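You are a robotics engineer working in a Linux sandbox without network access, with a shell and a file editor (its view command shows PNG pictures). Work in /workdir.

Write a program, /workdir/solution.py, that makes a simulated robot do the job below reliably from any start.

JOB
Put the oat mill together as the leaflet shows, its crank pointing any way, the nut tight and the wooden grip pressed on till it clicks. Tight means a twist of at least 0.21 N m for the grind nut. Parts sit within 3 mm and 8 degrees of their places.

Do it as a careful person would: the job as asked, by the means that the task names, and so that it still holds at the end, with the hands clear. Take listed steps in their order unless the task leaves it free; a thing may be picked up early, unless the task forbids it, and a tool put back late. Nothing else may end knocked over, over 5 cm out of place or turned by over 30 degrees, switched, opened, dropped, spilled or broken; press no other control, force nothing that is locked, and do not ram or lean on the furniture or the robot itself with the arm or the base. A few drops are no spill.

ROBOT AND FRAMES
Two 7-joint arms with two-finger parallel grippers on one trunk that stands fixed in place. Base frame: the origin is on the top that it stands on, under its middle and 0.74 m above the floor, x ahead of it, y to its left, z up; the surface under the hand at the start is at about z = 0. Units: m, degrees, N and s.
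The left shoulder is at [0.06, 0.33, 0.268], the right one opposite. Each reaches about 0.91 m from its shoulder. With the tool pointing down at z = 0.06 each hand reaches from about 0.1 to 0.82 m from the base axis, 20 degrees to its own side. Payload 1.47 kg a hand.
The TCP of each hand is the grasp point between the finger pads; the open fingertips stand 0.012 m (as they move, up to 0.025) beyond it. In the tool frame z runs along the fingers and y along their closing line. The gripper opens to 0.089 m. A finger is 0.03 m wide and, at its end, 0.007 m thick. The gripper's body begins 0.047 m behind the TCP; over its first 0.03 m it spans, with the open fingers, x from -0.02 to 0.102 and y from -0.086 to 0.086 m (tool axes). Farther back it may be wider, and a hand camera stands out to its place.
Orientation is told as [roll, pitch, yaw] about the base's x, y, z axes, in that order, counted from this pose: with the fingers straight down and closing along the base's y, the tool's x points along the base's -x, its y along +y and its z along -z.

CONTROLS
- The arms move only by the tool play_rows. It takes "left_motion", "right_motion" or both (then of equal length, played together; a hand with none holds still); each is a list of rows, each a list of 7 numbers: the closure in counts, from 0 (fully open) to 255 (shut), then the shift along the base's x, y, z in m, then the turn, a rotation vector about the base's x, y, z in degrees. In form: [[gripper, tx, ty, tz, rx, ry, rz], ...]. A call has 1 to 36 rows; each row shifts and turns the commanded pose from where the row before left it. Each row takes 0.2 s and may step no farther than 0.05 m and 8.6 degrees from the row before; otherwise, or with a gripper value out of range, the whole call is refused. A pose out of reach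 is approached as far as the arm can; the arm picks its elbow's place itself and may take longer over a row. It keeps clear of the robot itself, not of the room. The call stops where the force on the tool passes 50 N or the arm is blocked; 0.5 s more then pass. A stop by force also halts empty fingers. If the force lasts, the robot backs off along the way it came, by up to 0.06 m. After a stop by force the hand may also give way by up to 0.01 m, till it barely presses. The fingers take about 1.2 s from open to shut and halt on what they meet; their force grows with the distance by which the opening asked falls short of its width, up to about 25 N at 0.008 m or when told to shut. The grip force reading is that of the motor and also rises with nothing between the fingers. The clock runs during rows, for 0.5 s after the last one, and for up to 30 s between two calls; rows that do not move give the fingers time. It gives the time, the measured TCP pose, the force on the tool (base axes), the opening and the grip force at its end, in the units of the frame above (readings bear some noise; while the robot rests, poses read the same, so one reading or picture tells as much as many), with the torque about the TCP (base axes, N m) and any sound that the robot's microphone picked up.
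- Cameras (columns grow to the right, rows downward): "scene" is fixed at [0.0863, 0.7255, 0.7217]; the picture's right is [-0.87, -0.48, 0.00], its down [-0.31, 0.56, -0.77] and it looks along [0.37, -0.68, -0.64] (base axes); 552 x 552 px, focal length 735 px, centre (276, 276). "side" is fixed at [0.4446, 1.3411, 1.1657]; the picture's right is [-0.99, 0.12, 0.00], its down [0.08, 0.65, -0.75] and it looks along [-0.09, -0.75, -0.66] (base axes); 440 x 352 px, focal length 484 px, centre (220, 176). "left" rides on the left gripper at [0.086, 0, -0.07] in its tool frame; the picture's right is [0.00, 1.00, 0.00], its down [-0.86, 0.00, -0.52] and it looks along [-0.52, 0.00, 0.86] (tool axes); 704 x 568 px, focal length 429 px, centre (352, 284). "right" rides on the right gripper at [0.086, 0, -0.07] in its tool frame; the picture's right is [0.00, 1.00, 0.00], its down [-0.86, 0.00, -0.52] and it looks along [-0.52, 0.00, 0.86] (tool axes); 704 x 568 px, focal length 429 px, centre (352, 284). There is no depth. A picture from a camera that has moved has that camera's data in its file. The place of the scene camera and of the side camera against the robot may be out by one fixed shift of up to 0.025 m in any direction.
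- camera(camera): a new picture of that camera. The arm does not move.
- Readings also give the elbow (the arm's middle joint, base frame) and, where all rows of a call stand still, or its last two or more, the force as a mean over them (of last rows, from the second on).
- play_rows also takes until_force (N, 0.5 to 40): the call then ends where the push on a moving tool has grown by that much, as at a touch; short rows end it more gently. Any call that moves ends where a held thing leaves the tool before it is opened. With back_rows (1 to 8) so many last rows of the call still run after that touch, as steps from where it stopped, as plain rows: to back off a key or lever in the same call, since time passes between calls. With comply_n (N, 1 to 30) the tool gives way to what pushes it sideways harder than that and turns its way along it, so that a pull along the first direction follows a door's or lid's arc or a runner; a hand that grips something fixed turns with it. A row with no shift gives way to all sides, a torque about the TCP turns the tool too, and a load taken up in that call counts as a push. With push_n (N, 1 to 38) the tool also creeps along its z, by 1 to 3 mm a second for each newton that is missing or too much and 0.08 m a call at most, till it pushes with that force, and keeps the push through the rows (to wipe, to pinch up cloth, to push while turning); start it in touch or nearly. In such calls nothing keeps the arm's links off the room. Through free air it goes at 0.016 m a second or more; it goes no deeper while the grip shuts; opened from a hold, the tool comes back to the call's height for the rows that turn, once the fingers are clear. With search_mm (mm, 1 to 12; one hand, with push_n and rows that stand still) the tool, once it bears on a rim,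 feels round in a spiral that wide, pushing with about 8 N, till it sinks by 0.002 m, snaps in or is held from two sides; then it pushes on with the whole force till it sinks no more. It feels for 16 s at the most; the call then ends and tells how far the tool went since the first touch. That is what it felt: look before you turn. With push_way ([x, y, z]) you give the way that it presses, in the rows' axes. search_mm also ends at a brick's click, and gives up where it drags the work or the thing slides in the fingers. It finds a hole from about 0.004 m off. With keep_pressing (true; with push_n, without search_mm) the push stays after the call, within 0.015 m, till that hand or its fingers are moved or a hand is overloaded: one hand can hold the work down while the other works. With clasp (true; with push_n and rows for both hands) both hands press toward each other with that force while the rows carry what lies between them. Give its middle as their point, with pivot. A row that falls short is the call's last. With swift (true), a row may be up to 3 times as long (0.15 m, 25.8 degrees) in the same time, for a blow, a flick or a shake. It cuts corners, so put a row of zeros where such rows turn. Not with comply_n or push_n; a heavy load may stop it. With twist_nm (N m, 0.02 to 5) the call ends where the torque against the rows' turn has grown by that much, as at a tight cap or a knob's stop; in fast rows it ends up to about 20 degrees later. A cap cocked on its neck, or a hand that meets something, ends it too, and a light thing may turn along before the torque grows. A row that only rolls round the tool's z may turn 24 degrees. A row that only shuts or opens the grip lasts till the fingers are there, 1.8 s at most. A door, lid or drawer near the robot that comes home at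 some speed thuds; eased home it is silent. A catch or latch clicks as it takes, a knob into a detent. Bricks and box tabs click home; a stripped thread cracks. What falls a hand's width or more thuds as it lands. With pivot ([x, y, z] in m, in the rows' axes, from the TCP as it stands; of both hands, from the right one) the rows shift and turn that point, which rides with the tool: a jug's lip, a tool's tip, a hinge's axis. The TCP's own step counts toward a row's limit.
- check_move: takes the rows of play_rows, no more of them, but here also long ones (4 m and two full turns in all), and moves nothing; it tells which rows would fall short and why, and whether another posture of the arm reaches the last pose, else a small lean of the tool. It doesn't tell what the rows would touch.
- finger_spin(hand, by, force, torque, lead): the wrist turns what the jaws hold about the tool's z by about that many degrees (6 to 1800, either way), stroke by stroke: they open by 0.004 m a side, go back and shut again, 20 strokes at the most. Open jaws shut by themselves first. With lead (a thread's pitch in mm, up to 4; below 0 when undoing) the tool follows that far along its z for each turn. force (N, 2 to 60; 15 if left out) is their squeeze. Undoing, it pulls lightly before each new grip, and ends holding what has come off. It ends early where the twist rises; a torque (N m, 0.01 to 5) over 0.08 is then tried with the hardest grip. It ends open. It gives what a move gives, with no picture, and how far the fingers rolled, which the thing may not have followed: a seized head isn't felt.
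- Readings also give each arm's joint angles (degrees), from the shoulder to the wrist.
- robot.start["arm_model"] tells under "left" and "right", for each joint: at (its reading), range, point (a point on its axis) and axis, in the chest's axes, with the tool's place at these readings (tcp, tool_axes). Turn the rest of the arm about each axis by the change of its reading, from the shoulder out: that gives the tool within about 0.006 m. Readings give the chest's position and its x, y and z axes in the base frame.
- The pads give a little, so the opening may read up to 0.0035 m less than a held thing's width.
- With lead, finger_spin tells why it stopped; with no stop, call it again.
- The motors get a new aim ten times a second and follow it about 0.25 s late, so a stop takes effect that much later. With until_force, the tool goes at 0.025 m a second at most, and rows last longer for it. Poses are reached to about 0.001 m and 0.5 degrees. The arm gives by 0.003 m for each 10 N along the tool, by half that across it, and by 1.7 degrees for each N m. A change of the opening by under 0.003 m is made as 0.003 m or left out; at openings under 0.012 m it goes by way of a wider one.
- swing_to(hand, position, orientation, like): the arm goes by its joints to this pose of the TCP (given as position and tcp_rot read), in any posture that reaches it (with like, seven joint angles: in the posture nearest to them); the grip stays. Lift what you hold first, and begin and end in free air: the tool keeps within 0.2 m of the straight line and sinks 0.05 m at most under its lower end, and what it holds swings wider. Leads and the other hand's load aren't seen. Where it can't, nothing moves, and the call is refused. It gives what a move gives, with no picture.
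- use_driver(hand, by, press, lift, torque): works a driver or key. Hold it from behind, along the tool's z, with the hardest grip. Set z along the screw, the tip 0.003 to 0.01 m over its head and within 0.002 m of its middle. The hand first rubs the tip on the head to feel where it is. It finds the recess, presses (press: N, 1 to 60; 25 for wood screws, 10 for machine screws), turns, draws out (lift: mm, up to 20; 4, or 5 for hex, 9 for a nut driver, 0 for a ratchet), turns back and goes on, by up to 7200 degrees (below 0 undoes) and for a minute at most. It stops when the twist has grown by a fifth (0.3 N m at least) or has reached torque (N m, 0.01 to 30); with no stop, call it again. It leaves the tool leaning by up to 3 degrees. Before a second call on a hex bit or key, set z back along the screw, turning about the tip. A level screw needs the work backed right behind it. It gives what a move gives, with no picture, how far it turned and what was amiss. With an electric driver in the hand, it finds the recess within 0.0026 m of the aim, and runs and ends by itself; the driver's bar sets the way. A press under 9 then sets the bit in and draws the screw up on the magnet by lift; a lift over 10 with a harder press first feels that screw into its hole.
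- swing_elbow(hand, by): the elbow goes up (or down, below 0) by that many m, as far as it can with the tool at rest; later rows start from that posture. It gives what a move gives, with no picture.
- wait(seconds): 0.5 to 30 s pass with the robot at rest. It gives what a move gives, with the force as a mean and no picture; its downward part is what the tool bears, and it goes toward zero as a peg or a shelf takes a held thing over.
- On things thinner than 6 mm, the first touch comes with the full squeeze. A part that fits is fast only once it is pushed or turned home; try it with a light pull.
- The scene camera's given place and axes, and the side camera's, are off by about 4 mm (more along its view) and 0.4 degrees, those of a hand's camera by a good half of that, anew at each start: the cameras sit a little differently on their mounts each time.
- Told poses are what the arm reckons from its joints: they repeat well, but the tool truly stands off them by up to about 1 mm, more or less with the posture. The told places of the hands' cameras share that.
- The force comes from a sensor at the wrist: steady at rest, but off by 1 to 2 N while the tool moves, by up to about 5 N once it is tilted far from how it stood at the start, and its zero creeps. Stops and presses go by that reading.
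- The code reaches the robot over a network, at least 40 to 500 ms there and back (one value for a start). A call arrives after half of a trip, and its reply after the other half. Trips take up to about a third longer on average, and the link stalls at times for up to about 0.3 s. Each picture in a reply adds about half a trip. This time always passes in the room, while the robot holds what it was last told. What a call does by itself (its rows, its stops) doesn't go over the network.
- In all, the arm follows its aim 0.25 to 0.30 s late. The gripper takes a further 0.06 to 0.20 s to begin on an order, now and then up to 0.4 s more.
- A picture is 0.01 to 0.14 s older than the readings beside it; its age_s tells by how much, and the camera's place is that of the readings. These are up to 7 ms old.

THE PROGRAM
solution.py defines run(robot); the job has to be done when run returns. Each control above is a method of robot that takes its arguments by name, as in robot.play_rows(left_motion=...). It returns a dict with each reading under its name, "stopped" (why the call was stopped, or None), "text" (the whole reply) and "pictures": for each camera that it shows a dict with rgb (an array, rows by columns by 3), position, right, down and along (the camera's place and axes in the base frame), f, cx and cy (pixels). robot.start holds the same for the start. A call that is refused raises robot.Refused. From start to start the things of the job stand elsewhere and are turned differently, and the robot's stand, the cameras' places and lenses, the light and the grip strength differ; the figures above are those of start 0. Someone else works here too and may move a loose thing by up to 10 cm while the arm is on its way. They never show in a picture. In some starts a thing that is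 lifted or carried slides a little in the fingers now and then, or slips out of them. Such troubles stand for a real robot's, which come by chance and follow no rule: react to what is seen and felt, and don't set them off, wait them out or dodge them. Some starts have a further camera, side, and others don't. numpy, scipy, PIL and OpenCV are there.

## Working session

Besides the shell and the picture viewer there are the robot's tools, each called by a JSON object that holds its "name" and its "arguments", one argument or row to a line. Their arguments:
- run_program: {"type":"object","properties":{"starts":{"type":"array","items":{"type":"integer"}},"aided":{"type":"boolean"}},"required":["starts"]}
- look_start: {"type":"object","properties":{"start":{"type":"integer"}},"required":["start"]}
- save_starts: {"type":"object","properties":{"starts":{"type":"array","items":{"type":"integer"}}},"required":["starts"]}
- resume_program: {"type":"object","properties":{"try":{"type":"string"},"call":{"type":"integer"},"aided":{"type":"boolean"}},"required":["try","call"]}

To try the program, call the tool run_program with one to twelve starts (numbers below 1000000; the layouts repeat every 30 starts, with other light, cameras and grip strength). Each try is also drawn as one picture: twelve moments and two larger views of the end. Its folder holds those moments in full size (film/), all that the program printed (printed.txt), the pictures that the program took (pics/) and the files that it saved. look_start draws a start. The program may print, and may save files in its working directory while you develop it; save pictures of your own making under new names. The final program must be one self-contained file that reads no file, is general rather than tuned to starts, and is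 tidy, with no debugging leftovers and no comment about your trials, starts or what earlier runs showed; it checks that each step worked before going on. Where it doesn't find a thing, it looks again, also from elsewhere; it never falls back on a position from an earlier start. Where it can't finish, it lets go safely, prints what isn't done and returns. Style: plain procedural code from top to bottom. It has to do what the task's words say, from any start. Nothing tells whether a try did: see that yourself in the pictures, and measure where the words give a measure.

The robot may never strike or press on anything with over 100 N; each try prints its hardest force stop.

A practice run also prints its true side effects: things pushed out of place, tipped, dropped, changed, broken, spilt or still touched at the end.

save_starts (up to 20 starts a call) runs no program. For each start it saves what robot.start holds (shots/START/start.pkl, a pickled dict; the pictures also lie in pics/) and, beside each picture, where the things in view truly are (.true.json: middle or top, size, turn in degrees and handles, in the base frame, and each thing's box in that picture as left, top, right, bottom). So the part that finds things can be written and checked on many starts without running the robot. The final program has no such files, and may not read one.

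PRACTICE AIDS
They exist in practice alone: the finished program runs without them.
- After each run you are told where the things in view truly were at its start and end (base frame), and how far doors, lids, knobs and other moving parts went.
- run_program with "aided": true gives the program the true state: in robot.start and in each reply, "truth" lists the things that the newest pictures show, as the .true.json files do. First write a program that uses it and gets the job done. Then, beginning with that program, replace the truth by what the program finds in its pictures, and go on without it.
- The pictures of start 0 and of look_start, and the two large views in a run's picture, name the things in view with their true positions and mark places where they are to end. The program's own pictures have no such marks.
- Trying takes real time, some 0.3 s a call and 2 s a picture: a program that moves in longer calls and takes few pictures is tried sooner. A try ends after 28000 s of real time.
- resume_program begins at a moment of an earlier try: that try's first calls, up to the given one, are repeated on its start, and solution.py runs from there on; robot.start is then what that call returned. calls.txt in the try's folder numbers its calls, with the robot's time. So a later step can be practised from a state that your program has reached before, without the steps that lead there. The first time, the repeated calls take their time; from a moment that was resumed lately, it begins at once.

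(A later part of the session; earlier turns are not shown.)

```bash
cd /workdir && cat src/p4_find.py
```

```text
# ---------------------------------------------------------------- finding things

FAINT = 0.38


def table_grey(pictures):
    """The commonest colour in these pictures."""
    samples = np.vstack([picture["features"][picture["fingers"] == 0][::23] for picture in pictures])
    grey = np.median(samples, 0)
    for spread in (25, 15, 10):
        grey = np.median(samples[np.hypot(*(samples - grey)[:, 1:].T) < spread], 0)
    return grey


def colour_support(world, pictures, name, points):
    """For each set of points, how well the pictures show the thing's colour there."""
    mean, spread = COLOURS[name]
    found, total = np.zeros(len(points)), np.zeros(len(points))
    for picture in pictures:
        _, shown, index, _ = pixels_of(world, picture, points)
        off = (picture["features"].reshape(-1, 3)[index] - world["grey"][picture["hand"]] - mean) / spread
        like = 1 / (1 + ((off ** 2).sum(-1) / 3) ** 2)
        like = np.maximum(like, 0.6 * (name in GLEAMING) * picture["glare"].ravel()[index])
        found += (like * shown).sum(1)
        total += shown.sum(1)
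    return found / np.maximum(total, 1)


def enclosed(world, pictures, points, radius):
    """How clearly edges of all directions lie within this radius of each point."""
    found, total = np.zeros(len(points)), np.zeros(len(points))
    for picture in pictures:
        _, shown, index, local = pixels_of(world, picture, points)
        if shown.any():
            size = 2 * int(radius * picture["f"] / np.median(local[shown, 2])) + 5
            maps = edge_maps(picture, 0) * (1 - picture["claimed"])
            sums = [cv2.blur(m.astype(np.float32), (size, size)).ravel()[index] for m in maps]
            found += shown * np.minimum(np.sort(sums, 0)[1] * size / 255, 1)
            total += shown
    return found / np.maximum(total, 1)


def grid(centre, half_x, half_y, step):
    x, y = np.meshgrid(np.arange(-half_x, half_x + 1e-6, step), np.arange(-half_y, half_y + 1e-6, step))
    return np.stack([x.ravel() + centre[0], y.ravel() + centre[1], np.zeros(x.size)], 1)


def outside_board(points, board):
    """Distance of points from a board's edge as seen from above, below zero on it."""
    return (np.abs((points - board[0]) @ board[1][:, :2]) - BOARD_SIZE[:2] / 2).max(-1)


def ground_height(world, points):
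    height = np.zeros(points.shape[:-1])
    for board in world["boards"]:
        height[outside_board(points, board) < -0.004] = BOARD_SIZE[2]
    if "stand" in world["poses"]:
        from_shaft = np.linalg.norm((points - world["poses"]["stand"][0])[..., :2], axis=-1)
        height[from_shaft < PARTS["stand"]["radius"] - 0.004] = 0.018 + 0.002 * ("pan" in world["mill"])
    return height


def middle_of(name, pose):
    return pose[0] + pose[1][:, 2] * PARTS[name]["height"] / 2


def rims_of(solid):
    """Points round a solid's top and bottom rim."""
    a = np.arange(12) * np.pi / 6
    rim = np.stack([np.cos(a), np.sin(a)], 1) * solid["half"][0] if solid["round"] else \
        np.array([(1, 1), (1, -1), (-1, 1), (-1, -1)]) * solid["half"][:2]
    return solid["centre"] + np.array([(x, y, s * solid["half"][2]) for x, y in rim for s in (-1, 1)]) @ solid["R"].T


def hull_of(name):
    return np.vstack([rims_of(solid) for solid in PARTS[name]["solids"]])


def claim(world, pictures, solids):
    """Marks where these solids show, so that their edges are not taken for those of something else."""
    for picture in pictures:
        picture["claimed"][:] = 0
        for solid in solids:
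            pixels, _, _, local = pixels_of(world, picture, rims_of(solid))
            if local[:, 2].min() > 0.02:
                hull = cv2.convexHull(np.rint(pixels).astype(np.int32))
                cv2.fillConvexPoly(picture["claimed"], hull, 1)
                cv2.polylines(picture["claimed"], [hull], True, 1, 4)


def at_rest(world, name, spots, rotations):
    """The positions of a part that lies with its middle over these spots."""
    positions = (spots - rotations[:, :, 2] * PARTS[name]["height"] / 2) * (1, 1, 0)
    if name != "stand":
        hull = hull_of(name) @ rotations.transpose(0, 2, 1) + positions[:, None]
        positions[:, 2] = (ground_height(world, hull) - hull[..., 2]).max(1)
    return positions


def flesh_of(name):
    """Points in a part's material, where a picture shows its colour."""
    part, a = PARTS[name], np.arange(8) * np.pi / 4
    r = {"sleeve": 0.002, "grip": 0.005}.get(name, part["radius"] * 0.68)
    z = part["height"] * (np.linspace(0.1, 0.8, 8) if name in ("sleeve", "grip") else np.full(8, 0.85))
    return np.stack([r * np.cos(a), r * np.sin(a), z], 1)


def ways_to_lie(world, name, any_way):
    """The rotations that are tried for a part: upright, against a board's edge, or tumbled."""
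    slants = [(0, 0)]
    if name == "grip" or any_way and name != "stand":
        slants += [(180, 0)] + [(GRIP_LYING_TILT if name == "grip" else 90, a) for a in range(0, 360, 15)]
        slants += [(t, a) for t in (60, 120) for a in range(0, 360, 30)]
    if any_way and name != "stand":
        slants += [(t, a) for t in (15, 35, 145, 165) for a in range(0, 360, 45)]
    elif name not in ("stand", "sleeve", "crank", "grip"):
        slants += [(t, a) for t in ((9,) if name == "pan" else (14, 28, 45)) for a in range(0, 360, 90)]
    spins = {"crank": range(0, 360, 15 if any_way else 6), "sleeve": (0, 30, 60)}.get(name, (0,))
    return np.array([turn(EZ, a) @ turn(EY, tilt) @ turn(EZ, spin) for tilt, a in slants for spin in spins])


def merit(world, name, pictures, positions, rotations, tolerance):
    edges, views = edge_support(world, pictures, PARTS[name]["form"], positions, rotations, tolerance)
    colour = colour_support(world, pictures, name, flesh_of(name) @ rotations.transpose(0, 2, 1) + positions[:, None])
    return edges * np.minimum(colour * 1.6, 1) * np.interp(views, (0, 0.5, min(len(pictures), 2)), (0, 0.8, 1))


def merit_of(world, name, pictures, pose):
    return merit(world, name, pictures, pose[0][None], pose[1][None], 0.0006)[0]


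def best_spin(world, name, pictures, pose):
    """Turns a square-holed part about its own axis till the square fits."""
    rotations = np.array([pose[1] @ turn(EZ, a) for a in range(-45, 45, 4)])
    support = edge_support(world, pictures, PARTS[name]["form"], np.tile(pose[0], (len(rotations), 1)), rotations, 0.0006)
    return pose[0], rotations[np.argmax(support[0])]


def settled(world, name, pose):
    """The pose let down, or raised, onto the ground; the crank may lie on its holders."""
    position = at_rest(world, name, middle_of(name, pose)[None], pose[1][None])[0]
    position[2] += 0.01 * round((pose[0][2] - position[2]) / 0.01) * (name == "crank")
    return position, pose[1]


def fit_loose(world, name, pictures, pose, firm, reaches, resting):
    """Fits a part in stages, between which one that rests on the ground is put back onto it."""
    body = {"form": PARTS[name]["form"], "pose": pose, "firm": firm, "pictures": pictures}
    for stage, reach in enumerate((*reaches, 0.0015, 0.001)):
        if resting:
            body["pose"] = settled(world, name, body["pose"])
        if stage == len(reaches) and PARTS[name]["sides"] == 4 and not (resting and abs(pose[1][2, 2]) < 1e-6):
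            body["pose"] = best_spin(world, name, pictures, body["pose"])
        fit(world, [body], [reach] * 2)
    return merit_of(world, name, pictures, body["pose"]), body["pose"]


def polish(world, name, pictures, pose, reach=0.003):
    """Fits a loose part; it is taken to lie flat, or else to rest on the ground, if that fits about as well."""
    score, pose = fit_loose(world, name, pictures, pose, stiffness((0.003, 0.003, 0.001), 4), (reach, 0.0018), False)
    results, axis = [(score, pose)], pose[1][:, 2]
    up, within, bonus = axis * np.sign(axis[2]), 7, 0.05
    if name == "sleeve" and abs(axis[2]) < 0.5:
        face = pose[1][:, np.argmax(np.abs(pose[1][2]))]
        up, within, bonus = face * np.sign(face[2]), 46, 0.12
    elif name == "grip" and abs(axis[2]) < 0.8:
        up, within, bonus = turn(np.cross(axis, EZ), GRIP_LYING_TILT) @ axis, 46, 0.14
    if angle_between(up, EZ) < within:
        R = upright_to(up).T @ pose[1]
        score, flat = fit_loose(world, name, pictures, (middle_of(name, pose) - R[:, 2] * PARTS[name]["height"] / 2, R),
                                stiffness((0.003, 0.003, 0.0001), (0.02, 0.02, 4)), (0.0018,), True)
        results.append((score + bonus, flat))
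    elif abs(settled(world, name, pose)[0][2] - pose[0][2]) < 0.006:
        score, pose = fit_loose(world, name, pictures, pose, stiffness((0.003, 0.003, 0.0003), 3), (0.0025,), True)
        results.append((score + 0.08, pose))
    return max(results, key=lambda result: result[0])


def promise_of(world, name, pictures, middles, on_its_side):
    """A quick measure of how likely it is that the part's middle is at each of these points."""
    part = PARTS[name]
    size = max(part["radius"], part["height"] / 2 * on_its_side)
    flesh = (flesh_of(name) - EZ * part["height"] / 2) * (0.3 if on_its_side else 1)
    promise = colour_support(world, pictures, name, middles[:, None] + flesh)
    promise *= enclosed(world, pictures, middles, size * 1.3 + 0.004)
    if part["radius"] > 0.02 and not on_its_side:
        some = promise > 0.1
        upright = np.tile(np.eye(3), (some.sum(), 1, 1))
        rim = shape(ring(part["radius"], part["height"] / 2, (0, 1), (0, 1), count=24))
        promise[some] += edge_support(world, pictures, rim, middles[some], upright, 0.003)[0] * 3 * promise[some]
    return promise


def search(world, name, pictures, spots, any_way=False):
    """The merit and pose of the best match for a part over these spots."""
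    part = PARTS[name]
    others = part_solids(world, name) + world["holders"] * (name not in ("crank", "sleeve"))
    claim(world, pictures, others * (not any_way))
    taken = world["room"] + others + world["false leads"].get(name, [])
    ground = spots + EZ * ground_height(world, spots)[:, None]
    free = clearance((ground + EZ * min(part["height"] / 2, part["radius"]))[:, None], 0, taken) > 0.002
    spots, ground = spots[free], ground[free]
    promise = promise_of(world, name, pictures, ground + EZ * part["height"] / 2, False)
    if any_way:
        promise = np.maximum(promise, promise_of(world, name, pictures, ground + EZ * part["radius"] * 0.9, True))
    ways = ways_to_lie(world, name, any_way)
    affordable = int(np.clip(60000 // len(ways) // (1 + 5 * (name == "crank")), 80, 24 / part["radius"]))
    spots = spots[np.argsort(-promise)[:min(np.sum(promise > 0.03), affordable)]]
    if not len(spots):
        return 0.0, None
    rotations = np.tile(ways, (len(spots), 1, 1))
    positions = at_rest(world, name, np.repeat(spots, len(ways), 0), rotations)
    if name == "crank" and not any_way:
        positions, rotations = np.vstack([positions, positions + 0.01 * EZ]), np.vstack([rotations, rotations])
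    rough = merit(world, name, pictures, positions, rotations, 0.002)
    results = []
    while len(results) < 7 and rough.max() > 0.15:
        k = np.argmax(rough)
        results.append(polish(world, name, pictures, (positions[k], rotations[k])))
        alike = (rotations[:, :, 2] @ rotations[k, :, 2] > 0.9) | (len(results) > 2)
        rough[alike & (np.linalg.norm(positions - positions[k], axis=1) < 0.011)] = 0
    claim(world, pictures, [])
    world["dbg"] = [(round(m, 2), middle_of(name, p).round(3)) for m, p in results]  #DBG
    return max(results, key=lambda result: result[0], default=(0.0, None))


def on_shaft(world, name):
    position = world["poses"][name][0]
    return name != "stand" and np.linalg.norm((position - seat_of(world, name)[0])[:2]) < 0.012 and position[2] > 0.012


def seat_of(world, name, yaw=0.0):
    """A part's pose in the mill."""
    below = world["poses"]["stand"][0] if name != "grip" else compose(world["poses"]["crank"], (CRANK_PIN, np.eye(3)))[0]
    return below * (1, 1, 0) + EZ * PARTS[name]["seat"], turn(EZ, yaw)


def search_shaft(world, name, pictures):
    """The merit and pose of the best match for a part that sits on the mill, at its seat or caught above it."""
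    seat = seat_of(world, name)[0]
    heights = np.arange(0, SHAFT_TIP + 0.001 - seat[2], 0.001)
    yaws = np.arange(0, 360 / PARTS[name]["sides"], 4) if PARTS[name]["sides"] else [0]
    positions = np.repeat(seat + heights[:, None] * EZ, len(yaws), 0)
    rotations = np.tile([turn(EZ, yaw) for yaw in yaws], (len(heights), 1, 1))
    rough, results = merit(world, name, pictures, positions, rotations, 0.001), []
    for k, spread, bonus in ((np.argmax(rough[:len(yaws)]), 0.0002, 0.1), (np.argmax(rough), 0.002, 0.0)):
        body = {"form": PARTS[name]["form"], "pose": (positions[k], rotations[k]), "pictures": pictures,
                "firm": stiffness((0.0006, 0.0006, spread), (0.05, 0.05, 3))}
        fit(world, [body], [0.002, 0.0015, 0.001])
        results.append((merit_of(world, name, pictures, body["pose"]), body["pose"], bonus))
    log("    on shaft", [(round(float(r[0]), 2), round(float(r[1][0][2]) * 1000, 1)) for r in results])  #DBG
    return max(results, key=lambda result: result[0] + result[2])[:2]


def find_flat(world, name, form, inner, pictures, spots, yaws):
    """Finds a board or the leaflet, which stand on the table; inner are points of its colour."""
    colour = colour_support(world, pictures, name, spots[:, None] + inner)
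    best = np.argsort(-colour)[:1200]
    rotations = np.tile([turn(EZ, yaw) for yaw in yaws], (len(best), 1, 1))
    positions = np.repeat(spots[best], len(yaws), 0)
    support, views = edge_support(world, pictures, form, positions, rotations, 0.005)
    support *= np.repeat(colour[best], len(yaws)) * np.clip(views, 0, 1)
    k = np.argmax(support)
    log("flat", name, support[k], positions[k])  #DBG
    body = {"form": form, "pose": (positions[k], rotations[k]), "pictures": pictures,
            "firm": stiffness((0.01, 0.01, 0.0001), (0.02, 0.02, 3))}
    fit(world, [body], [0.008, 0.008, 0.005])
    return body if support[k] > 0.15 else None


def find_cloth(world, pictures, spots):
    """Low drums that cover the cloth."""
    teal = colour_support(world, pictures, "cloth", (spots + 0.015 * EZ)[:, None]) > 0.55
    high = colour_support(world, pictures, "cloth", (spots + 0.05 * EZ)[:, None]) > 0.55
    return [tube(spot, np.eye(3), 0.012, 0.1 if tall else 0.04) for spot, tall in zip(spots[teal], high[teal])]


def fixed_solids():
    """The table and the robot's own stand."""
    return [block((0.3, 0, -0.5), np.eye(3), (3, 3, 1)), tube((0, 0, 0.05), np.eye(3), 0.08, 0.13),
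            tube((-0.085, 0, 0.45), upright_to(np.array([-0.24, 0, 1.0])), 0.03, 0.75),
            block((-0.15, 0, 0.85), np.eye(3), (0.2, 0.2, 0.2))] + \
        [tube((0.06, y, 0), np.eye(3), radius, height, gap=gap) for y in (-0.33, 0.33)
         for radius, height, gap in ((0.066, 0.03, 0.0), (0.05, 0.3, 0.024))]


def part_solids(world, *but):
    return [solid for name, pose in world["poses"].items() if name not in but
            for solid in placed(PARTS[name]["solids"], pose)]


def solids_of(world, *but):
    """Everything that is to be kept clear of, except the parts named."""
    return world["room"] + world["holders"] + part_solids(world, *but)


def read_room(world, pictures):
    """Finds the boards, the leaflet and the cloth, and how the cameras sit on the hands."""
    every = pictures["left"] + pictures["right"]
    world["grey"] = {hand: table_grey(pictures[hand]) for hand in HANDS}
    boards = [find_flat(world, "board", BOARD, grid((0, 0), 0.1, 0.1, 0.05) + 0.01 * EZ, pictures[hand],
                        grid((0.35, -0.28 * SIDE[hand]), 0.16, 0.24, 0.007), range(-18, 19, 3)) for hand in HANDS]
    if None in boards:
        return False
    fit(world, boards, [0.006, 0.006, 0.004, 0.003, 0.002, 0.002], calibrate=True)
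    world["boards"], world["evidence"] = [board["pose"] for board in boards], boards
    middle = np.mean([position for position, _ in world["boards"]], 0)
    paper = np.array([y * EY + up * LEAFLET_SLOPE for y in np.linspace(-0.2, 0.2, 21) for up in (0.006, 0.03)])
    leaflet = find_flat(world, "leaflet", LEAFLET, paper, every, grid(middle + 0.16 * EX, 0.05, 0.15, 0.005), (-3, 0, 3))
    if leaflet is None:
        return False
    sheet = block(LEAFLET_SLOPE * 0.164 + np.cross(EY, LEAFLET_SLOPE) * 0.05, upright_to(LEAFLET_SLOPE), (0.1, 0.43, 0.34))
    wall_x, wall_y = leaflet["pose"][0][0] + 0.19, world["boards"][1][0][1] - 0.33
    world["room"] = fixed_solids() + placed([sheet], leaflet["pose"], 0.002) + [
        block((wall_x + 0.5, 0, 0.5), np.eye(3), (1, 3, 2)), block((0.3, wall_y - 0.5, 0.5), np.eye(3), (3, 1, 2)),
        block((wall_x + 0.25, 0, 1.2), np.eye(3), (1, 3, 1))]
    world["room"] += [block(position + 0.005 * EZ, R, BOARD_SIZE) for position, R in world["boards"]]
    world["holders"] = placed(HOLDERS, world["boards"][1])
    world["cloth"] = find_cloth(world, every, grid(middle, 0.3, 0.6, 0.018))
    world["leaflet"] = leaflet["pose"]  #DBG
    return True
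```

```bash
cd /workdir && sed -n 1,340p src/p5_handle.py
```

```text
# ---------------------------------------------------------------- looking round

OPEN_HAND = hand_spheres(FULL_OPENING)
SURVEY_VIEWS = ((0.33, -0.14, -90), (0.44, -0.28, 180), (0.33, -0.40, 90))
PARKING_VIEW = (0.3, -0.42, 90)


def go(robot, world, hand, routes, costs, balls, solids):
    """Swings to the beginning of the best route; gives its index, or None if there is none."""
    for _ in range(4):
        planned = plan(world, hand, routes, costs, balls, solids)
        if planned is None:
            return None
        if swing(robot, world, hand, planned[2]):
            return planned[1]
        check_hold(world)
    return None


def go_to_view(robot, world, hand, x, y, yaw, solids, height=0.42):
    """Puts the hand's camera over this place, looking down; y and yaw count as for the right hand."""
    set_opening(robot, world, hand, FULL_OPENING)
    rotations = [tool_rotation(SIDE[hand] * (yaw + off), 18) for off in (0, -10, 10, -25, 25)]
    routes = [[(np.array([x, SIDE[hand] * y, height]) - R @ CAMERA_ON_TOOL, R)] for R in rotations]
    return go(robot, world, hand, routes, np.array([0, 0, 0, 0.5, 0.5]), OPEN_HAND, solids) is not None


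def park(robot, world, hand):
    """Takes an empty hand up and to its own side."""
    for view, height in ((PARKING_VIEW, 0.6), (SURVEY_VIEWS[2], 0.42)):
        if hand not in world["parked"] and go_to_view(robot, world, hand, *view, solids_of(world), height):
            world["parked"].add(hand)


def survey(robot, world, hand, solids, aside=0.0):
    """Pictures of this hand's half of the table from three sides."""
    pictures = []
    for x, y, yaw in SURVEY_VIEWS:
        if go_to_view(robot, world, hand, x - abs(aside), y + aside, yaw, solids):
            pictures.append(take_picture(robot, world, hand))
    return pictures


def table_spots(world):
    middle = np.mean([position for position, _ in world["boards"]], 0)
    return grid((0.33, middle[1]), 0.28, 0.56, 0.004)


def look_round(robot, world):
    """Finds the room, the stand and the parts."""
    unknown_room = fixed_solids() + [
        block((0.3, 0, 0.09), np.eye(3), (2, 2, 0.18)), block((0.75, 0, 0.1), np.eye(3), (0.35, 2, 0.36)),
        block((0.3, -1.0, 0.5), np.eye(3), (3, 1, 2)), block((1.15, 0, 0.5), np.eye(3), (1, 3, 2)),
        block((0.9, 0, 1.2), np.eye(3), (1, 3, 1))]
    pictures = {hand: [] for hand in HANDS}
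    for aside in (0.0, 0.05):
        for hand in HANDS:
            pictures[hand] += survey(robot, world, hand, unknown_room, aside)
        if all(pictures.values()) and read_room(world, pictures):
            break
    else:
        raise Trouble("the parts boards are not found")
    every = pictures["left"] + pictures["right"]
    for name in ("stand", "pan", "hopper", "runner", "bed", "crank", "sleeve", "nut", "collar", "grip"):
        score, pose = search(world, name, every, table_spots(world))
        log("survey", name, world["dbg"][:3], pose and pose[0], pose and pose[1][:, 2])  #DBG
        if score > FAINT:
            world["poses"][name] = pose
            note_evidence(world, name, every, score)
    calibrate(world)
    if "stand" not in world["poses"]:
        find_again(robot, world, "stand")


def note_evidence(world, name, pictures, score):
    """Keeps clear pictures of a part that stands level, for working out how the cameras sit."""
    pose = world["poses"][name]
    if score > 0.7 and is_level(pose) and len(world["evidence"]) < 22:
        world["evidence"].append({"form": PARTS[name]["form"], "pose": pose, "pictures": pictures,
                                  "firm": stiffness((0.005, 0.005, 0.0001), (0.02, 0.02, 4))})


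def calibrate(world):
    if "resumed" in world: return  #DBG
    fit(world, world["evidence"], [0.002, 0.0015, 0.001], calibrate=True)
    for body in world["evidence"]:
        for picture in body["pictures"]:
            picture["cache"].clear()
    log("  mounts", [(world["mount"][h][0] * 1000, np.degrees(rotvec(world["mount"][h][1]))) for h in HANDS])  #DBG


def stack_solids(world):
    """What has been put on the stand so far."""
    return [solid for name in world["mill"][1:] for solid in placed(PARTS[name]["solids"], world["poses"][name])]


def look_at_mill(world, pictures):
    """Brings the mill's place up to date; tells how far it has moved, or None if it isn't seen."""
    form = shape(FOOT, PAN_RIM, SHAFT) if "pan" in world["mill"] else PARTS["stand"]["form"]
    position, R = world["poses"]["stand"]
    spots = grid(position, 0.111, 0.111, 0.003)
    support, views = edge_support(world, pictures, form, spots, np.tile(R, (len(spots), 1, 1)), 0.002)
    support *= np.minimum(views / min(len(pictures), 2) / 0.5, 1)
    results = []
    for start, bonus in ((position, 0.1), (spots[np.argmax(support)], 0.0)):
        body = {"form": form, "pose": (start, R), "pictures": pictures, "firm": stiffness((0.005, 0.005, 0.0003), 0.02)}
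        fit(world, [body], [0.003, 0.002, 0.0015, 0.001])
        score, views = edge_support(world, pictures, form, body["pose"][0][None], R[None], 0.0006)
        results.append((score[0] * min(views[0] / 0.3, 1) + bonus, (body["pose"][0] - position) * (1, 1, 0)))
    score, moved = max(results, key=lambda result: result[0])
    log("  mill", [(round(float(s), 2), (m * 1000).round(1)) for s, m in results])  #DBG
    if score < 0.3:
        return None
    for name in world["mill"]:
        world["poses"][name] = shifted(world["poses"][name], moved)
    return np.linalg.norm(moved)


def search_any_way(world, name, pictures, spots):
    """Looks for a part lying as usual, then on the shaft, then tumbled."""
    best = search(world, name, pictures, spots)
    if name != "stand" and "stand" in world["poses"]:
        best = max(best, search_shaft(world, name, pictures), key=lambda result: result[0])
    if best[0] < 0.62:
        score, pose = search(world, name, pictures, spots, any_way=True)
        best = max(best, (score - 0.06, pose), key=lambda result: result[0])
    return best


def find_again(robot, world, name):
    """Surveys the table anew for a part that is not where it was."""
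    if name in world["poses"]:
        world["last seen"][name] = world["poses"].pop(name)[0]
    last = world["last seen"].get(name, EY if name in ("pan", "bed", "runner") else -EY)
    first = "left" if last[1] > 0 else "right"
    best = (0.0, None)
    for aside in (0.0, 0.06):
        for hand in (first, other_hand(first)):
            park(robot, world, other_hand(hand))
            pictures = survey(robot, world, hand, solids_of(world) + [block((0.3, 0, 0), np.eye(3), (2, 2, 0.2))], aside)
            if name != "stand":
                look_at_mill(world, pictures)
            best = max(best, search_any_way(world, name, pictures, table_spots(world)), key=lambda result: result[0])
            log("find again", name, hand, round(best[0], 2), best[1] and (best[1][0].round(3), best[1][1][:, 2].round(2)), truly(world, name, best[1]))  #DBG
            if best[0] > 0.55:
                break
        if best[0] > FAINT:
            world["poses"][name] = best[1]
            return
    raise Trouble("the %s is not found" % PARTS[name]["title"])


def look_at(world, name, pictures):
    """Brings a loose part's pose up to date from close pictures; tells how well it fits."""
    known = world["poses"][name]
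    for picture in pictures:
        picture["hidden by"] = []
    if on_shaft(world, name):
        look_at_mill(world, pictures)
        score, pose = search_shaft(world, name, pictures)
    else:
        score, pose = polish(world, name, pictures, known)
        if score < 0.7 or name == "grip":
            near = search(world, name, pictures, grid(middle_of(name, known), 0.012, 0.012, 0.003))
            score, pose = max((score, pose), near, key=lambda result: result[0])
    if score < 0.5:
        wide = search_any_way(world, name, pictures, grid(middle_of(name, known), 0.13, 0.13, 0.004))
        score, pose = max((score, pose), wide, key=lambda result: result[0])
    if pose is not None:  #DBG
        log("  look at", name, round(score, 2), (pose[0] * 1000).round(1), pose[1][:, 2].round(2), round(heading(pose[1][:, 0]), 1), "moved", round(np.linalg.norm(middle_of(name, pose) - middle_of(name, known)) * 1000, 1), truly(world, name, pose))  #DBG
        show(world, pictures[-1:], PARTS[name]["form"], pose, name)  #DBG
    if score > FAINT:
        world["poses"][name] = pose
    return score


# ---------------------------------------------------------------- picking up and setting down

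def width_of(name):
    return 2 * PARTS[name]["held"][0]


def gape_for(name):
    return width_of(name) + 0.018


def holds_of(name):
    """Ways to hold a part: the tool's pose in the part's frame, the lean from the part's axis, and a cost."""
    _, low, high = PARTS[name]["held"]
    tip, line_of_touch = fingertip(width_of(name)), np.linspace(low, high, 25) - (low + high) / 2
    holds = []
    for lean in (*range(-180, -30, 10), *range(-30, 40, 5), *range(40, 180, 10)):
        R = tool_rotation(0, lean)
        for x in (-0.009, -0.005, 0, 0.005, 0.009):
            for depth in (-0.001, 0.001, 0.0028, 0.0045, 0.007, 0.01, 0.014):
                touch = np.array([x, 0, tip - depth]) + line_of_touch[:, None] * R[2]
                bite = np.mean((np.abs(touch[:, 0]) < 0.014) & (touch[:, 2] < tip - 0.0005)) * (high - low)
                if bite > 0.003:
                    cost = 0.008 / bite + abs(x) * 40 + abs(depth - 0.01) * 25
                    holds.append(((EZ * (low + high) / 2 - R @ (x, 0, tip - depth), R), lean, cost))
    return holds


def room_for(tools, balls, solids):
    if not len(tools):
        return np.zeros(0)
    return hand_clearance(np.array([p for p, _ in tools]), np.array([R for _, R in tools]), balls, solids)


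def is_floor(solid):
    return solid["centre"][2] + solid["half"][2] < 0.0101 and solid["half"][0] > 0.1


def fitting_costs(world, name, holds):
    """What it costs to put the part into the mill with each hold; infinite where that won't do."""
    stack = [solid for below in world["mill"] for solid in placed(PARTS[below]["solids"][:3 if below != "crank" else 1],
                                                                  world["poses"][below])]
    seat = seat_of(world, name)
    room = room_for([compose(seat, hold) for hold, _, _ in holds], hand_spheres(width_of(name) + 0.008),
                    stack if name != "grip" else placed(PARTS["crank"]["solids"], world["poses"]["crank"]))
    leans = np.array([lean for _, lean, _ in holds])
    least, most = {"nut": (0, 0), "grip": (-10, 10), "sleeve": (-20, 30), "collar": (-35, 50)}.get(name, (-35, 40))
    fine = (room > 0.0015) & (leans >= least) & (leans <= most)
    if name == "nut":
        fine &= np.array([abs(hold[0][0]) < 0.001 for hold, _, _ in holds])
    return np.where(fine, np.maximum(leans / 40, -leans / 20) + np.maximum(0.005 - room, 0) * 300, np.inf)


def setting_tilts(name, holds, upside_down):
    """For each hold, the best tilt at which the part can be let go on the table, and what that costs."""
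    costs, tilts = np.full(len(holds), np.inf), np.zeros(len(holds))
    choices = [(tilt, 5.5 + (tilt / 9) ** 2) for tilt in (0, -6, 6, -12, 12, -18, 18)]
    choices += [(s * tilt, 10 + ((tilt - 90) / 15) ** 2) for s in (-1, 1) for tilt in (75, 90, 100, 110)] * upside_down
    for tilt, cost in choices:
        R = turn(EY, tilt)
        pose = (-EZ * (hull_of(name) @ R[2]).min(), R)
        room = room_for([compose(pose, hold) for hold, _, _ in holds], hand_spheres(width_of(name)), fixed_solids()[:1])
        leans = np.array([wrap(lean + tilt) for _, lean, _ in holds])
        total = cost + ((leans - 8) / 45) ** 4 + np.where((room > 0.0012) & (leans > -45) & (leans < 62), 0, np.inf)
        tilts[total < costs], costs = tilt, np.minimum(costs, total)
    return tilts, costs


def way_up(R):
    """The direction nearest to the vertical in which open fingers come away from what is between them."""
    return unit(EZ - R[:, 1] * R[2, 1])


def turned_over(name, pose):
    return compose(pose, (EZ * PARTS[name]["height"], turn(EY, 180)))


def holds_at(world, name, pose):
    """The holds of a part in this pose that the hand can take from above and that lead on."""
    holds = holds_of(name)
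    fitting = fitting_costs(world, name, holds)
    setting = setting_tilts(name, holds, bool(pose[1][2, 2] < -0.35))[1]
    if name == "nut" and not is_level(pose):
        fitting[:] = np.inf
    useful = [(hold, fit_cost, set_cost) for hold, fit_cost, set_cost in zip(holds, fitting, setting)
              if min(fit_cost, set_cost) < np.inf]
    options = []
    for spin in {"sleeve": range(0, 360, 90), "crank": (0, 180)}.get(name, range(0, 360, 15)):
        frame = compose(pose, (np.zeros(3), turn(EZ, spin)))
        for (hold, lean, cost), fit_cost, set_cost in useful:
            tool = compose(frame, hold)
            if tool[1][2, 2] < -0.45 and abs(tool[1][2, 1]) < 0.45:
                cost += min(fit_cost, set_cost) + abs(tool[1][2, 1]) * 2 + max(tool[1][2, 2] + 0.85, 0) * 3
                options.append({"tool": tool, "cost": cost, "direct": fit_cost <= set_cost, "pose": pose,
                                "kind": (spin, lean, pose is world["poses"][name])})
    return options


def grasps_for(world, name):
    """Tool poses that take the part where it lies, with their costs, and whether each can put it straight into the mill."""
    pose, others = world["poses"][name], solids_of(world, name)
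    poses = [pose] + [turned_over(name, pose)] * (name in REVERSIBLE)
    options = [option for way in poses if len(poses) == 1 or way[1][2, 2] > -0.5 for option in holds_at(world, name, way)]
    shut = room_for([option["tool"] for option in options], hand_spheres(width_of(name)), others)
    options, shut = [option for option, room in zip(options, shut) if room > 0.0012], shut[shut > 0.0012]
    tools = [option["tool"] for option in options]
    floors = [solid for solid in others if is_floor(solid)]
    around = [solid for solid in solids_of(world) if not is_floor(solid)]
    best = {}
    for margin, handicap in ((0.018, 0.0), (0.009, 2.0)):
        gaping = hand_spheres(width_of(name) + margin)
        room = np.min([room_for([shifted(tool, way_up(tool[1]) * up) for tool in tools], gaping, around)
                       for up in (0, 0.012, 0.025, 0.045, 0.07)], 0)
        low = np.minimum(shut, room_for(tools, gaping, floors))
        crowding = np.maximum(0.006 - room, 0) * 400 + np.maximum(0.0025 - low, 0) * 250 + handicap
        crowding += np.maximum(0.005 - room_for(tools, gaping, world["cloth"]), 0) * 120
        for option, extra in zip(options, np.where((room > 0.001) & (low > 0.0012), crowding, np.inf)):
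            if option["cost"] + extra < best.get(option["kind"], {"cost": np.inf})["cost"]:
                best[option["kind"]] = dict(option, cost=option["cost"] + extra, gape=width_of(name) + margin)
        if len(best) > 20:
            break
    least = min((option["cost"] for option in best.values()), default=0)
    return [dict(option, least=least) for option in best.values()]


def lift_for(world, name):
    """How far a part is raised straight up before the arm swings."""
    return SHAFT_TIP + 0.015 - world["poses"][name][0][2] if on_shaft(world, name) else 0.085


def go_over(robot, world, name):
    """Brings the better hand over the part; gives that hand and the grasp that it has in view, or None."""
    grasps = grasps_for(world, name)
    if not grasps:
        return None
    lift = max(lift_for(world, name), 0.06)
    routes = [[over(grasp, up) for up in (lift, lift / 2, 0)] for grasp in grasps]
    costs = np.array([grasp["cost"] + sum(3.0 for _, tool in world["misses"] if are_alike(tool, grasp["tool"]))
                      for grasp in grasps])
    solids = solids_of(world)
    near = "left" if world["poses"][name][0][1] > 0 else "right"
    choice = None
    for hand, opening, handicap in ((near, FULL_OPENING, 0.0), (near, gape_for(name), 0.5),
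                                    (other_hand(near), FULL_OPENING, 1.5)):
        handicap += sum(1.0 for missed_by, _ in world["misses"] if missed_by == hand)
        if choice is None or choice[0] > costs.min() + handicap + 2.5:
            park(robot, world, other_hand(hand))
            planned = plan(world, hand, routes, costs + handicap, hand_spheres(opening), solids)
            if planned and (choice is None or planned[0] < choice[0]):
                choice = (*planned, hand, opening)
    if choice is None:
        return None
    _, index, path, hand, opening = choice
    log(" grasp", name, hand, grasps[index]["kind"], "direct", grasps[index]["direct"], round(grasps[index]["cost"], 2), "of", len(grasps), "total", round(choice[0], 2), path[-1].round(), opening)  #DBG
    park(robot, world, other_hand(hand))
    set_opening(robot, world, hand, opening)
    path = joint_path(world, hand, path[-1], hand_spheres(opening), solids)
    if not path or not swing(robot, world, hand, path):
        raise Trouble("the arm does not get over the %s" % PARTS[name]["title"])
    return hand, grasps[index]


def are_alike(tool, other):
    change = difference(tool, other)
    return np.linalg.norm(change[:3]) < 0.02 and np.linalg.norm(change[3:]) < 0.3
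```

```bash
cd /workdir && sed -n 341,660p src/p5_handle.py
```

```text
def same_grasp(world, name, grasp):
    """The grasp that is most like a planned one, now that the part is known better; None if there is none."""
    grasps = grasps_for(world, name)
    alike = [other for other in grasps if are_alike(other["tool"], grasp["tool"]) and other["cost"] < grasp["cost"] + 2.5]
    if not alike or grasps[0]["least"] < grasp["least"] - 3:
        return None
    return min(alike, key=lambda other: other["cost"] + np.linalg.norm(difference(other["tool"], grasp["tool"])[3:]) * 5)


def over(grasp, up):
    return shifted(grasp["tool"], way_up(grasp["tool"][1]) * up)


def is_level(pose):
    return pose[1][2, 2] > 0.9999


def inspect(robot, world, name):
    """Close pictures from both ends of a part that lies askew."""
    pose, solids, pictures = world["poses"][name], solids_of(world), []
    hand = "left" if pose[0][1] > 0 else "right"
    park(robot, world, other_hand(hand))
    for end in (0, 180):
        views = [(off, lean) for off in range(-60, 61, 20) for lean in (0, 15, 30)]
        rotations = [tool_rotation(heading(pose[1][:, 2]) + end + off, lean) for off, lean in views]
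        tools = [(middle_of(name, pose) - R[:, 2] * 0.085, R) for R in rotations]
        free = np.flatnonzero(room_for(tools, OPEN_HAND, solids) > 0.012)
        costs = np.array([abs(off) / 40 + lean / 20 for off, lean in views])
        if len(free) and go(robot, world, hand, [[tools[k]] for k in free], costs[free], OPEN_HAND, solids) is not None:
            set_opening(robot, world, hand, FULL_OPENING)
            pictures = still_true(world, name, pictures, take_picture(robot, world, hand))
    return pictures


def still_true(world, name, pictures, new):
    """Looks at a part in a new picture and those of the earlier ones in which it lies at the same place."""
    if pictures:
        known = world["poses"][name]
        score = look_at(world, name, pictures + [new])
        if min(merit_of(world, name, [picture], world["poses"][name]) for picture in pictures + [new]) > max(0.5 * score, 0.25):
            world["score"] = score
            return pictures + [new]
        world["poses"][name] = known
    world["score"] = look_at(world, name, [new])
    return [new] if world["score"] > FAINT else []


def give_up_lead(robot, world, name):
    """The part is not where it was thought to be."""
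    place = middle_of(name, world["poses"][name])
    world["false leads"].setdefault(name, []).append(tube(place, np.eye(3), 0.006, 0.1))
    find_again(robot, world, name)


def pushes_for(world, name):
    """Routes of shut fingers that push a part to where it has more room, and their costs."""
    pose, balls = world["poses"][name], hand_spheres(0)
    hull, others = hull_of(name) @ pose[1].T + pose[0], solids_of(world, name)
    centre = hull.mean(0)
    ground = ground_height(world, centre[None])[0]
    blocking = [solid for solid in others if not is_floor(solid) or solid["centre"][2] > ground]
    now = clearance(hull[None], 0, blocking)[0]
    funnel = np.vstack([ring(r, z, (0, 1), (0, 1), count=16)[:, :3] for r, z in ((0.022, 0.005), (0.04, 0.01), (0.07, 0.04))])
    routes, costs = [], []
    for way, length in ((turn(EZ, a) @ EX, length) for a in range(0, 360, 15) for length in (0.025, 0.05, 0.08, 0.11)):
        end = centre + way * length
        sweep = clearance(hull + np.linspace(0, length, 12)[:, None, None] * way, 0, blocking).min()
        crowding = np.mean(clearance((end * (1, 1, 0) + EZ * ground + funnel)[:, None], 0, blocking + world["cloth"]) < 0.004)
        cost = crowding * 30 + length * 8 + max(min(now, 0.002) - sweep - 0.001, 0) * 700
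        cost += np.linalg.norm(np.maximum(np.abs(end[:2] - (0.35, 0)) - (0.1, 0.36), 0)) * 30
        behind = centre + way * (((hull - centre) @ way).min() - 0.014)
        for yaw, lean, high in ((y, l, h) for y in (0, 90, 180, 270) for l in (0, 20, 40) for h in (0.003, 0.0125)):
            R = tool_rotation(heading(way) + yaw, lean)
            start = behind * (1, 1, 0) - R[:, 2] * fingertip(0) - way * 0.009 * (yaw % 180 == 0)
            start += EZ * (ground + high - (balls[:, :3] @ R[2] - balls[:, 3]).min() - start[2])
            if ground + high < hull[:, 2].max() - 0.001:
                routes.append([(start + EZ * 0.06, R), (start, R), (start + way * (length + 0.005), R)])
                costs.append(cost + lean / 40 + high * 100 + 0.5 * (yaw % 180 == 0))
    room = np.min([room_for([shifted(route[1], (route[k][0] - route[1][0]) * share) for route in routes], balls, solids)
                   for k, solids in ((0, solids_of(world)), (2, others)) for share in (0, 0.3, 0.6, 1)], 0)
    fine = np.flatnonzero(room > 0.001)
    return [routes[k] for k in fine], np.array(costs)[fine] + np.maximum(0.003 - room[fine], 0) * 300


def push_clear(robot, world, name):
    """Pushes a part that the fingers can't get round to where it has more room."""
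    routes, costs = pushes_for(world, name)
    world["misses"] = []
    near = "left" if world["poses"][name][0][1] > 0 else "right"
    for hand in (near, other_hand(near)) * (len(routes) > 0 and not on_shaft(world, name)):
        park(robot, world, other_hand(hand))
        index = go(robot, world, hand, routes, costs, OPEN_HAND, solids_of(world))
        if index is not None:
            _, start, end = routes[index]
            log(" push", name, start[0], end[0], costs[index])  #DBG
            set_fingers(robot, world, hand, 0)
            if not move(robot, world, hand, start, 0.005, until_force=6):
                move(robot, world, hand, end, 0.004, until_force=8)
            rise(robot, world, hand, 0.08)
            break
    world["last seen"][name] = world["poses"].pop(name)[0]
    raise Trouble("the fingers can't get round the %s" % PARTS[name]["title"])


def descend(robot, world, name, hand, grasp, pictures):
    """Brings open fingers down round a part, looking on the way; gives the grasp that they are at, or None."""
    world["closure"][hand] = closure_for(grasp["gape"])
    stop = move(robot, world, hand, over(grasp, 0.04), 0.012)
    pictures = still_true(world, name, pictures, take_picture(robot, world, hand))
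    if stop or len(pictures) < 2:
        return None
    if not on_shaft(world, name):
        note_evidence(world, name, pictures, world["score"])
        calibrate(world)
        world["poses"][name] = polish(world, name, pictures, world["poses"][name], 0.001)[1]
    grasp = same_grasp(world, name, grasp)
    if grasp is None or not can_follow(robot, world, hand, over(grasp, 0.03), grasp["tool"]):
        return None
    world["closure"][hand], world["poses"][name] = closure_for(grasp["gape"]), grasp["pose"]
    stop = move(robot, world, hand, over(grasp, 0.03), 0.012) or \
        move(robot, world, hand, over(grasp, 0.003), 0.004, until_force=6) or move(robot, world, hand, grasp["tool"])
    last = take_picture(robot, world, hand)
    shown = merit(world, name, [last], *(a[None] for a in grasp["pose"]), 0.0015)[0]
    log("  at grasp", stop, round(shown, 2), force_on(world, hand))  #DBG
    show(world, [last], PARTS[name]["form"], world["poses"][name], name + "_at")  #DBG
    return grasp if not stop and shown > 0.45 * world["score"] else None


def reach_round(robot, world, name):
    """Brings the better hand's fingers round a part; gives the hand and the grasp, or None to begin again."""
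    pictures = [] if on_shaft(world, name) or is_level(world["poses"][name]) else inspect(robot, world, name)
    arrived = go_over(robot, world, name) if len(world["misses"]) < 7 else None
    if arrived is None:
        return push_clear(robot, world, name)
    hand, planned = arrived
    pictures = still_true(world, name, pictures, take_picture(robot, world, hand))
    if not pictures:
        return give_up_lead(robot, world, name)
    if is_level(world["poses"][name]):
        pictures = pictures[-1:]
    grasp = same_grasp(world, name, planned)
    if grasp and can_follow(robot, world, hand, over(grasp, 0.04), grasp["tool"]):
        grasp = descend(robot, world, name, hand, grasp, pictures)
        if grasp:
            return hand, grasp
        rise(robot, world, hand, 0.06)
    world["misses"].append((hand, planned["tool"]))
    return None


def rise(robot, world, hand, height):
    tool = world["aim"][hand]
    move(robot, world, hand, shifted(tool, (way_up(tool[1]) if world["held"] is None else EZ) * height), 0.012)


def is_holding(world):
    held = world["held"]
    return abs(opening_of(world, held["hand"]) - width_of(held["name"]) + 0.001) < 0.0045


def check_hold(world):
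    if world["held"] and not is_holding(world):
        raise Trouble("the %s is not in the fingers" % PARTS[world["held"]["name"]]["title"])


def pick_up(robot, world, name, hand):
    """Shuts the fingers that stand round a part, and lifts it."""
    lift = lift_for(world, name)
    set_fingers(robot, world, hand, 0)
    position, R = compose(invert(tool_pose(world, hand)), world["poses"][name])
    axis = unit(R[:, 2] * (1, 0, 1))
    middle = middle_of(name, (position, R)) * (1, 0, 1)
    R = turn(np.cross(R[:, 2], axis) + 1e-9, angle_between(R[:, 2], axis)) @ R
    world["held"] = {"name": name, "hand": hand, "pose": (middle - axis * PARTS[name]["height"] / 2, R),
                     "sure": is_level(world["poses"][name])}
    log("  closed", opening_of(world, hand), force_on(world, hand), "hold", world["held"]["pose"][0] * 1000, "was y", position[1] * 1000)  #DBG
    check_hold(world)
    move(robot, world, hand, shifted(world["aim"][hand], EZ * 0.02), 0.005)
    rise(robot, world, hand, lift - 0.02)
    log("  lifted", opening_of(world, hand), force_on(world, hand))  #DBG
    check_hold(world)
    world["false leads"].pop(name, None)
    world["misses"] = []


def in_tool_frame(picture):
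    return dict(picture, told=compose(invert(picture["tool"]), picture["told"]), tool=(np.zeros(3), np.eye(3)))


def look_in_hand(world, pictures):
    """Measures how the held part sits in the fingers."""
    held = world["held"]
    name, (position, R) = held["name"], held["pose"]
    form, pictures = PARTS[name]["form"], [dict(in_tool_frame(picture), **{"hidden by": []}) for picture in pictures]
    pivot = position + R[:, 2] * np.mean(PARTS[name]["held"][1:])
    about = np.stack([np.cross(EY, R[:, 2]), EY, R[:, 2]], 1)
    results, aside = [], np.arange(-0.003, 0.0031, 0.00075) - position[1]
    for across, handicap in (((0,), 0.0), (np.arange(-0.01, 0.0101, 0.0015), 0.15 if held["sure"] else 0.05)):
        slides = np.array([(x, y, z, pitch) for x in across for y in aside for z in np.arange(-0.016, 0.0081, 0.001)
                           for pitch in range(-42, 43, 6)])
        turns = from_rotvec(np.radians(slides[:, 3:]) * EY)
        positions = pivot + turns @ (position - pivot) + slides[:, :3] @ about.T
        support = edge_support(world, pictures[-1:], form, positions, turns @ R, 0.0006)[0]
        k = np.argmax(support - np.linalg.norm(slides * (12, 12, 8, 0.003), axis=1))
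        spreads = (0.0006 if handicap else 0.00015, 0.0006, 0.001), (0.1, 2 if slides[k, 3] else 0.3, 2)
        body = {"form": form, "pose": (positions[k], turns[k] @ R), "pictures": pictures, "firm": stiffness(*spreads, about)}
        fit(world, [body], [0.0015, 0.0015])
        aside = [body["pose"][0][1] - position[1]]
        if PARTS[name]["sides"] == 4 and name != "sleeve":
            body["pose"] = best_spin(world, name, pictures, body["pose"])
        fit(world, [body], [0.0012, 0.0008, 0.0008])
        score = edge_support(world, pictures, form, body["pose"][0][None], body["pose"][1][None], 0.0003)[0][0]
        results.append((score - handicap, body["pose"]))
        log("  in hand", handicap, round(score, 2), (body["pose"][0] - position) @ about * 1000, np.degrees(rotvec(body["pose"][1] @ R.T)) @ about)  #DBG
        if score > 0.75 and held["sure"]:
            break
    score, held["pose"] = max(results, key=lambda result: result[0])
    show(world, pictures[-1:], form, held["pose"], name + "_hand")  #DBG
    return score


def tool_for(world, pose):
    """The tool's pose that puts the held part there."""
    return compose(pose, invert(world["held"]["pose"]))


def held_pose(world):
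    return compose(tool_pose(world, world["held"]["hand"]), world["held"]["pose"])


def loaded_hand(world):
    """Spheres that cover the hand and what it holds."""
    held = world["held"]
    points = hull_of(held["name"]) @ held["pose"][1].T + held["pose"][0]
    return np.vstack([hand_spheres(width_of(held["name"])), np.column_stack([points, np.full(len(points), 0.004)])])


def present_hold(world):
    """The held part's hold in the terms of holds_of, and the turn of the part about its axis in it."""
    position, R = invert(world["held"]["pose"])
    spin = turn(EZ, heading(R[:, 1]) - 90)
    position, R = spin.T @ position, spin.T @ R
    return ((position, R), math.degrees(math.atan2(R[2, 0], -R[0, 0])), 0.0), spin


def free_spots(world, name):
    """Level places with room round them, and what each costs."""
    hand = world["held"]["hand"]
    spots = grid((0.33, -0.2 * SIDE[hand]), 0.12, 0.22, 0.02)
    reach = np.linalg.norm(hull_of(name)[:, :2], axis=1).max()
    tall = [solid for solid in solids_of(world, name) + world["cloth"] if not is_floor(solid)]
    room = clearance((spots + 0.018 * EZ)[:, None], reach, tall)
    edge = np.min([np.abs(outside_board(spots, board)) for board in world["boards"]], 0) - reach
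    from_shoulder = np.linalg.norm((spots - world["model"][hand]["point"][0])[:, :2], axis=1)
    costs = np.maximum(0.07 - room, 0) * 30 + np.maximum(0.03 - edge, 0) * 40 + np.abs(from_shoulder - 0.34) * 4
    costs[(room < 0.012) | (edge < 0.004)] = np.inf
    chosen = []
    while len(chosen) < 7 and costs.min() < np.inf:
        k = np.argmin(costs)
        chosen.append((spots[k], costs[k]))
        costs[np.linalg.norm(spots - spots[k], axis=1) < 0.05] = np.inf
    return chosen


def lower(robot, world, hand, depth, step, force):
    """Goes straight down till it is that deep or meets something; tells whether it did meet something."""
    count = max(1, math.ceil(depth / step))
    stop = play(robot, world, hand, [[world["closure"][hand], 0, 0, -float(depth) / count, 0, 0, 0]] * count, until_force=force)
    log("    lower", round(depth, 4), stop, force_on(world, hand), world["held"] and held_pose(world)[0] * 1000)  #DBG
    check_hold(world)
    return bool(stop)


def let_go(robot, world, height, margin=0.014):
    """Opens the fingers and takes the hand straight up."""
    held = world["held"]
    world["poses"][held["name"]] = held_pose(world)
    set_fingers(robot, world, held["hand"], width_of(held["name"]) + margin)
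    world["held"] = None
    rise(robot, world, held["hand"], height)


def set_down(robot, world):
    """Stands the held part on a free place, as upright as the hold allows."""
    name, hand = world["held"]["name"], world["held"]["hand"]
    look_in_hand(world, [take_picture(robot, world, hand)])
    hold, spin = present_hold(world)
    tilts, cost = setting_tilts(name, [hold], bool(abs(hold[1]) > 70))
    tilt = tilts[0] if cost[0] < np.inf else np.clip(hold[1], -20, 35) - hold[1]
    routes, costs, solids = [], [], solids_of(world, name)
    for spot, spot_cost in free_spots(world, name):
        rotations = np.array([turn(EZ, yaw) @ turn(EY, tilt) @ spin.T for yaw in range(0, 360, 30)])
        tools = [tool_for(world, pose) for pose in zip(at_rest(world, name, np.tile(spot, (12, 1)), rotations), rotations)]
        room = np.min([room_for([shifted(tool, EZ * up) for tool in tools], hand_spheres(gape_for(name)), solids)
                       for up in (0.002, 0.03, 0.06)], 0)
        routes += [[shifted(tool, EZ * up) for up in (0.07, 0.035, 0)] for tool, free in zip(tools, room) if free > 0]
        costs += [spot_cost] * int(np.sum(room > 0))
    log(" set down", name, "lean", round(hold[1]), "tilt", tilt, len(routes))  #DBG
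    index = go(robot, world, hand, routes, np.array(costs), loaded_hand(world), solids) if routes else None
    if index is None:
        raise Trouble("there is no place for the %s" % PARTS[name]["title"])
    check_hold(world)
    move(robot, world, hand, shifted(routes[index][-1], EZ * 0.025), 0.015)
    lower(robot, world, hand, 0.02, 0.004, 5) or lower(robot, world, hand, 0.009, 0.001, 3)
    let_go(robot, world, 0.07, 0.018)
    position, R = world["poses"][name]
    rested = upright_to(R[:, 2]).T @ R if R[2, 2] > 0.8 else R
    world["poses"][name] = at_rest(world, name, middle_of(name, (position, R))[None], rested[None])[0], rested
    look_at(world, name, [take_picture(robot, world, hand)])
```

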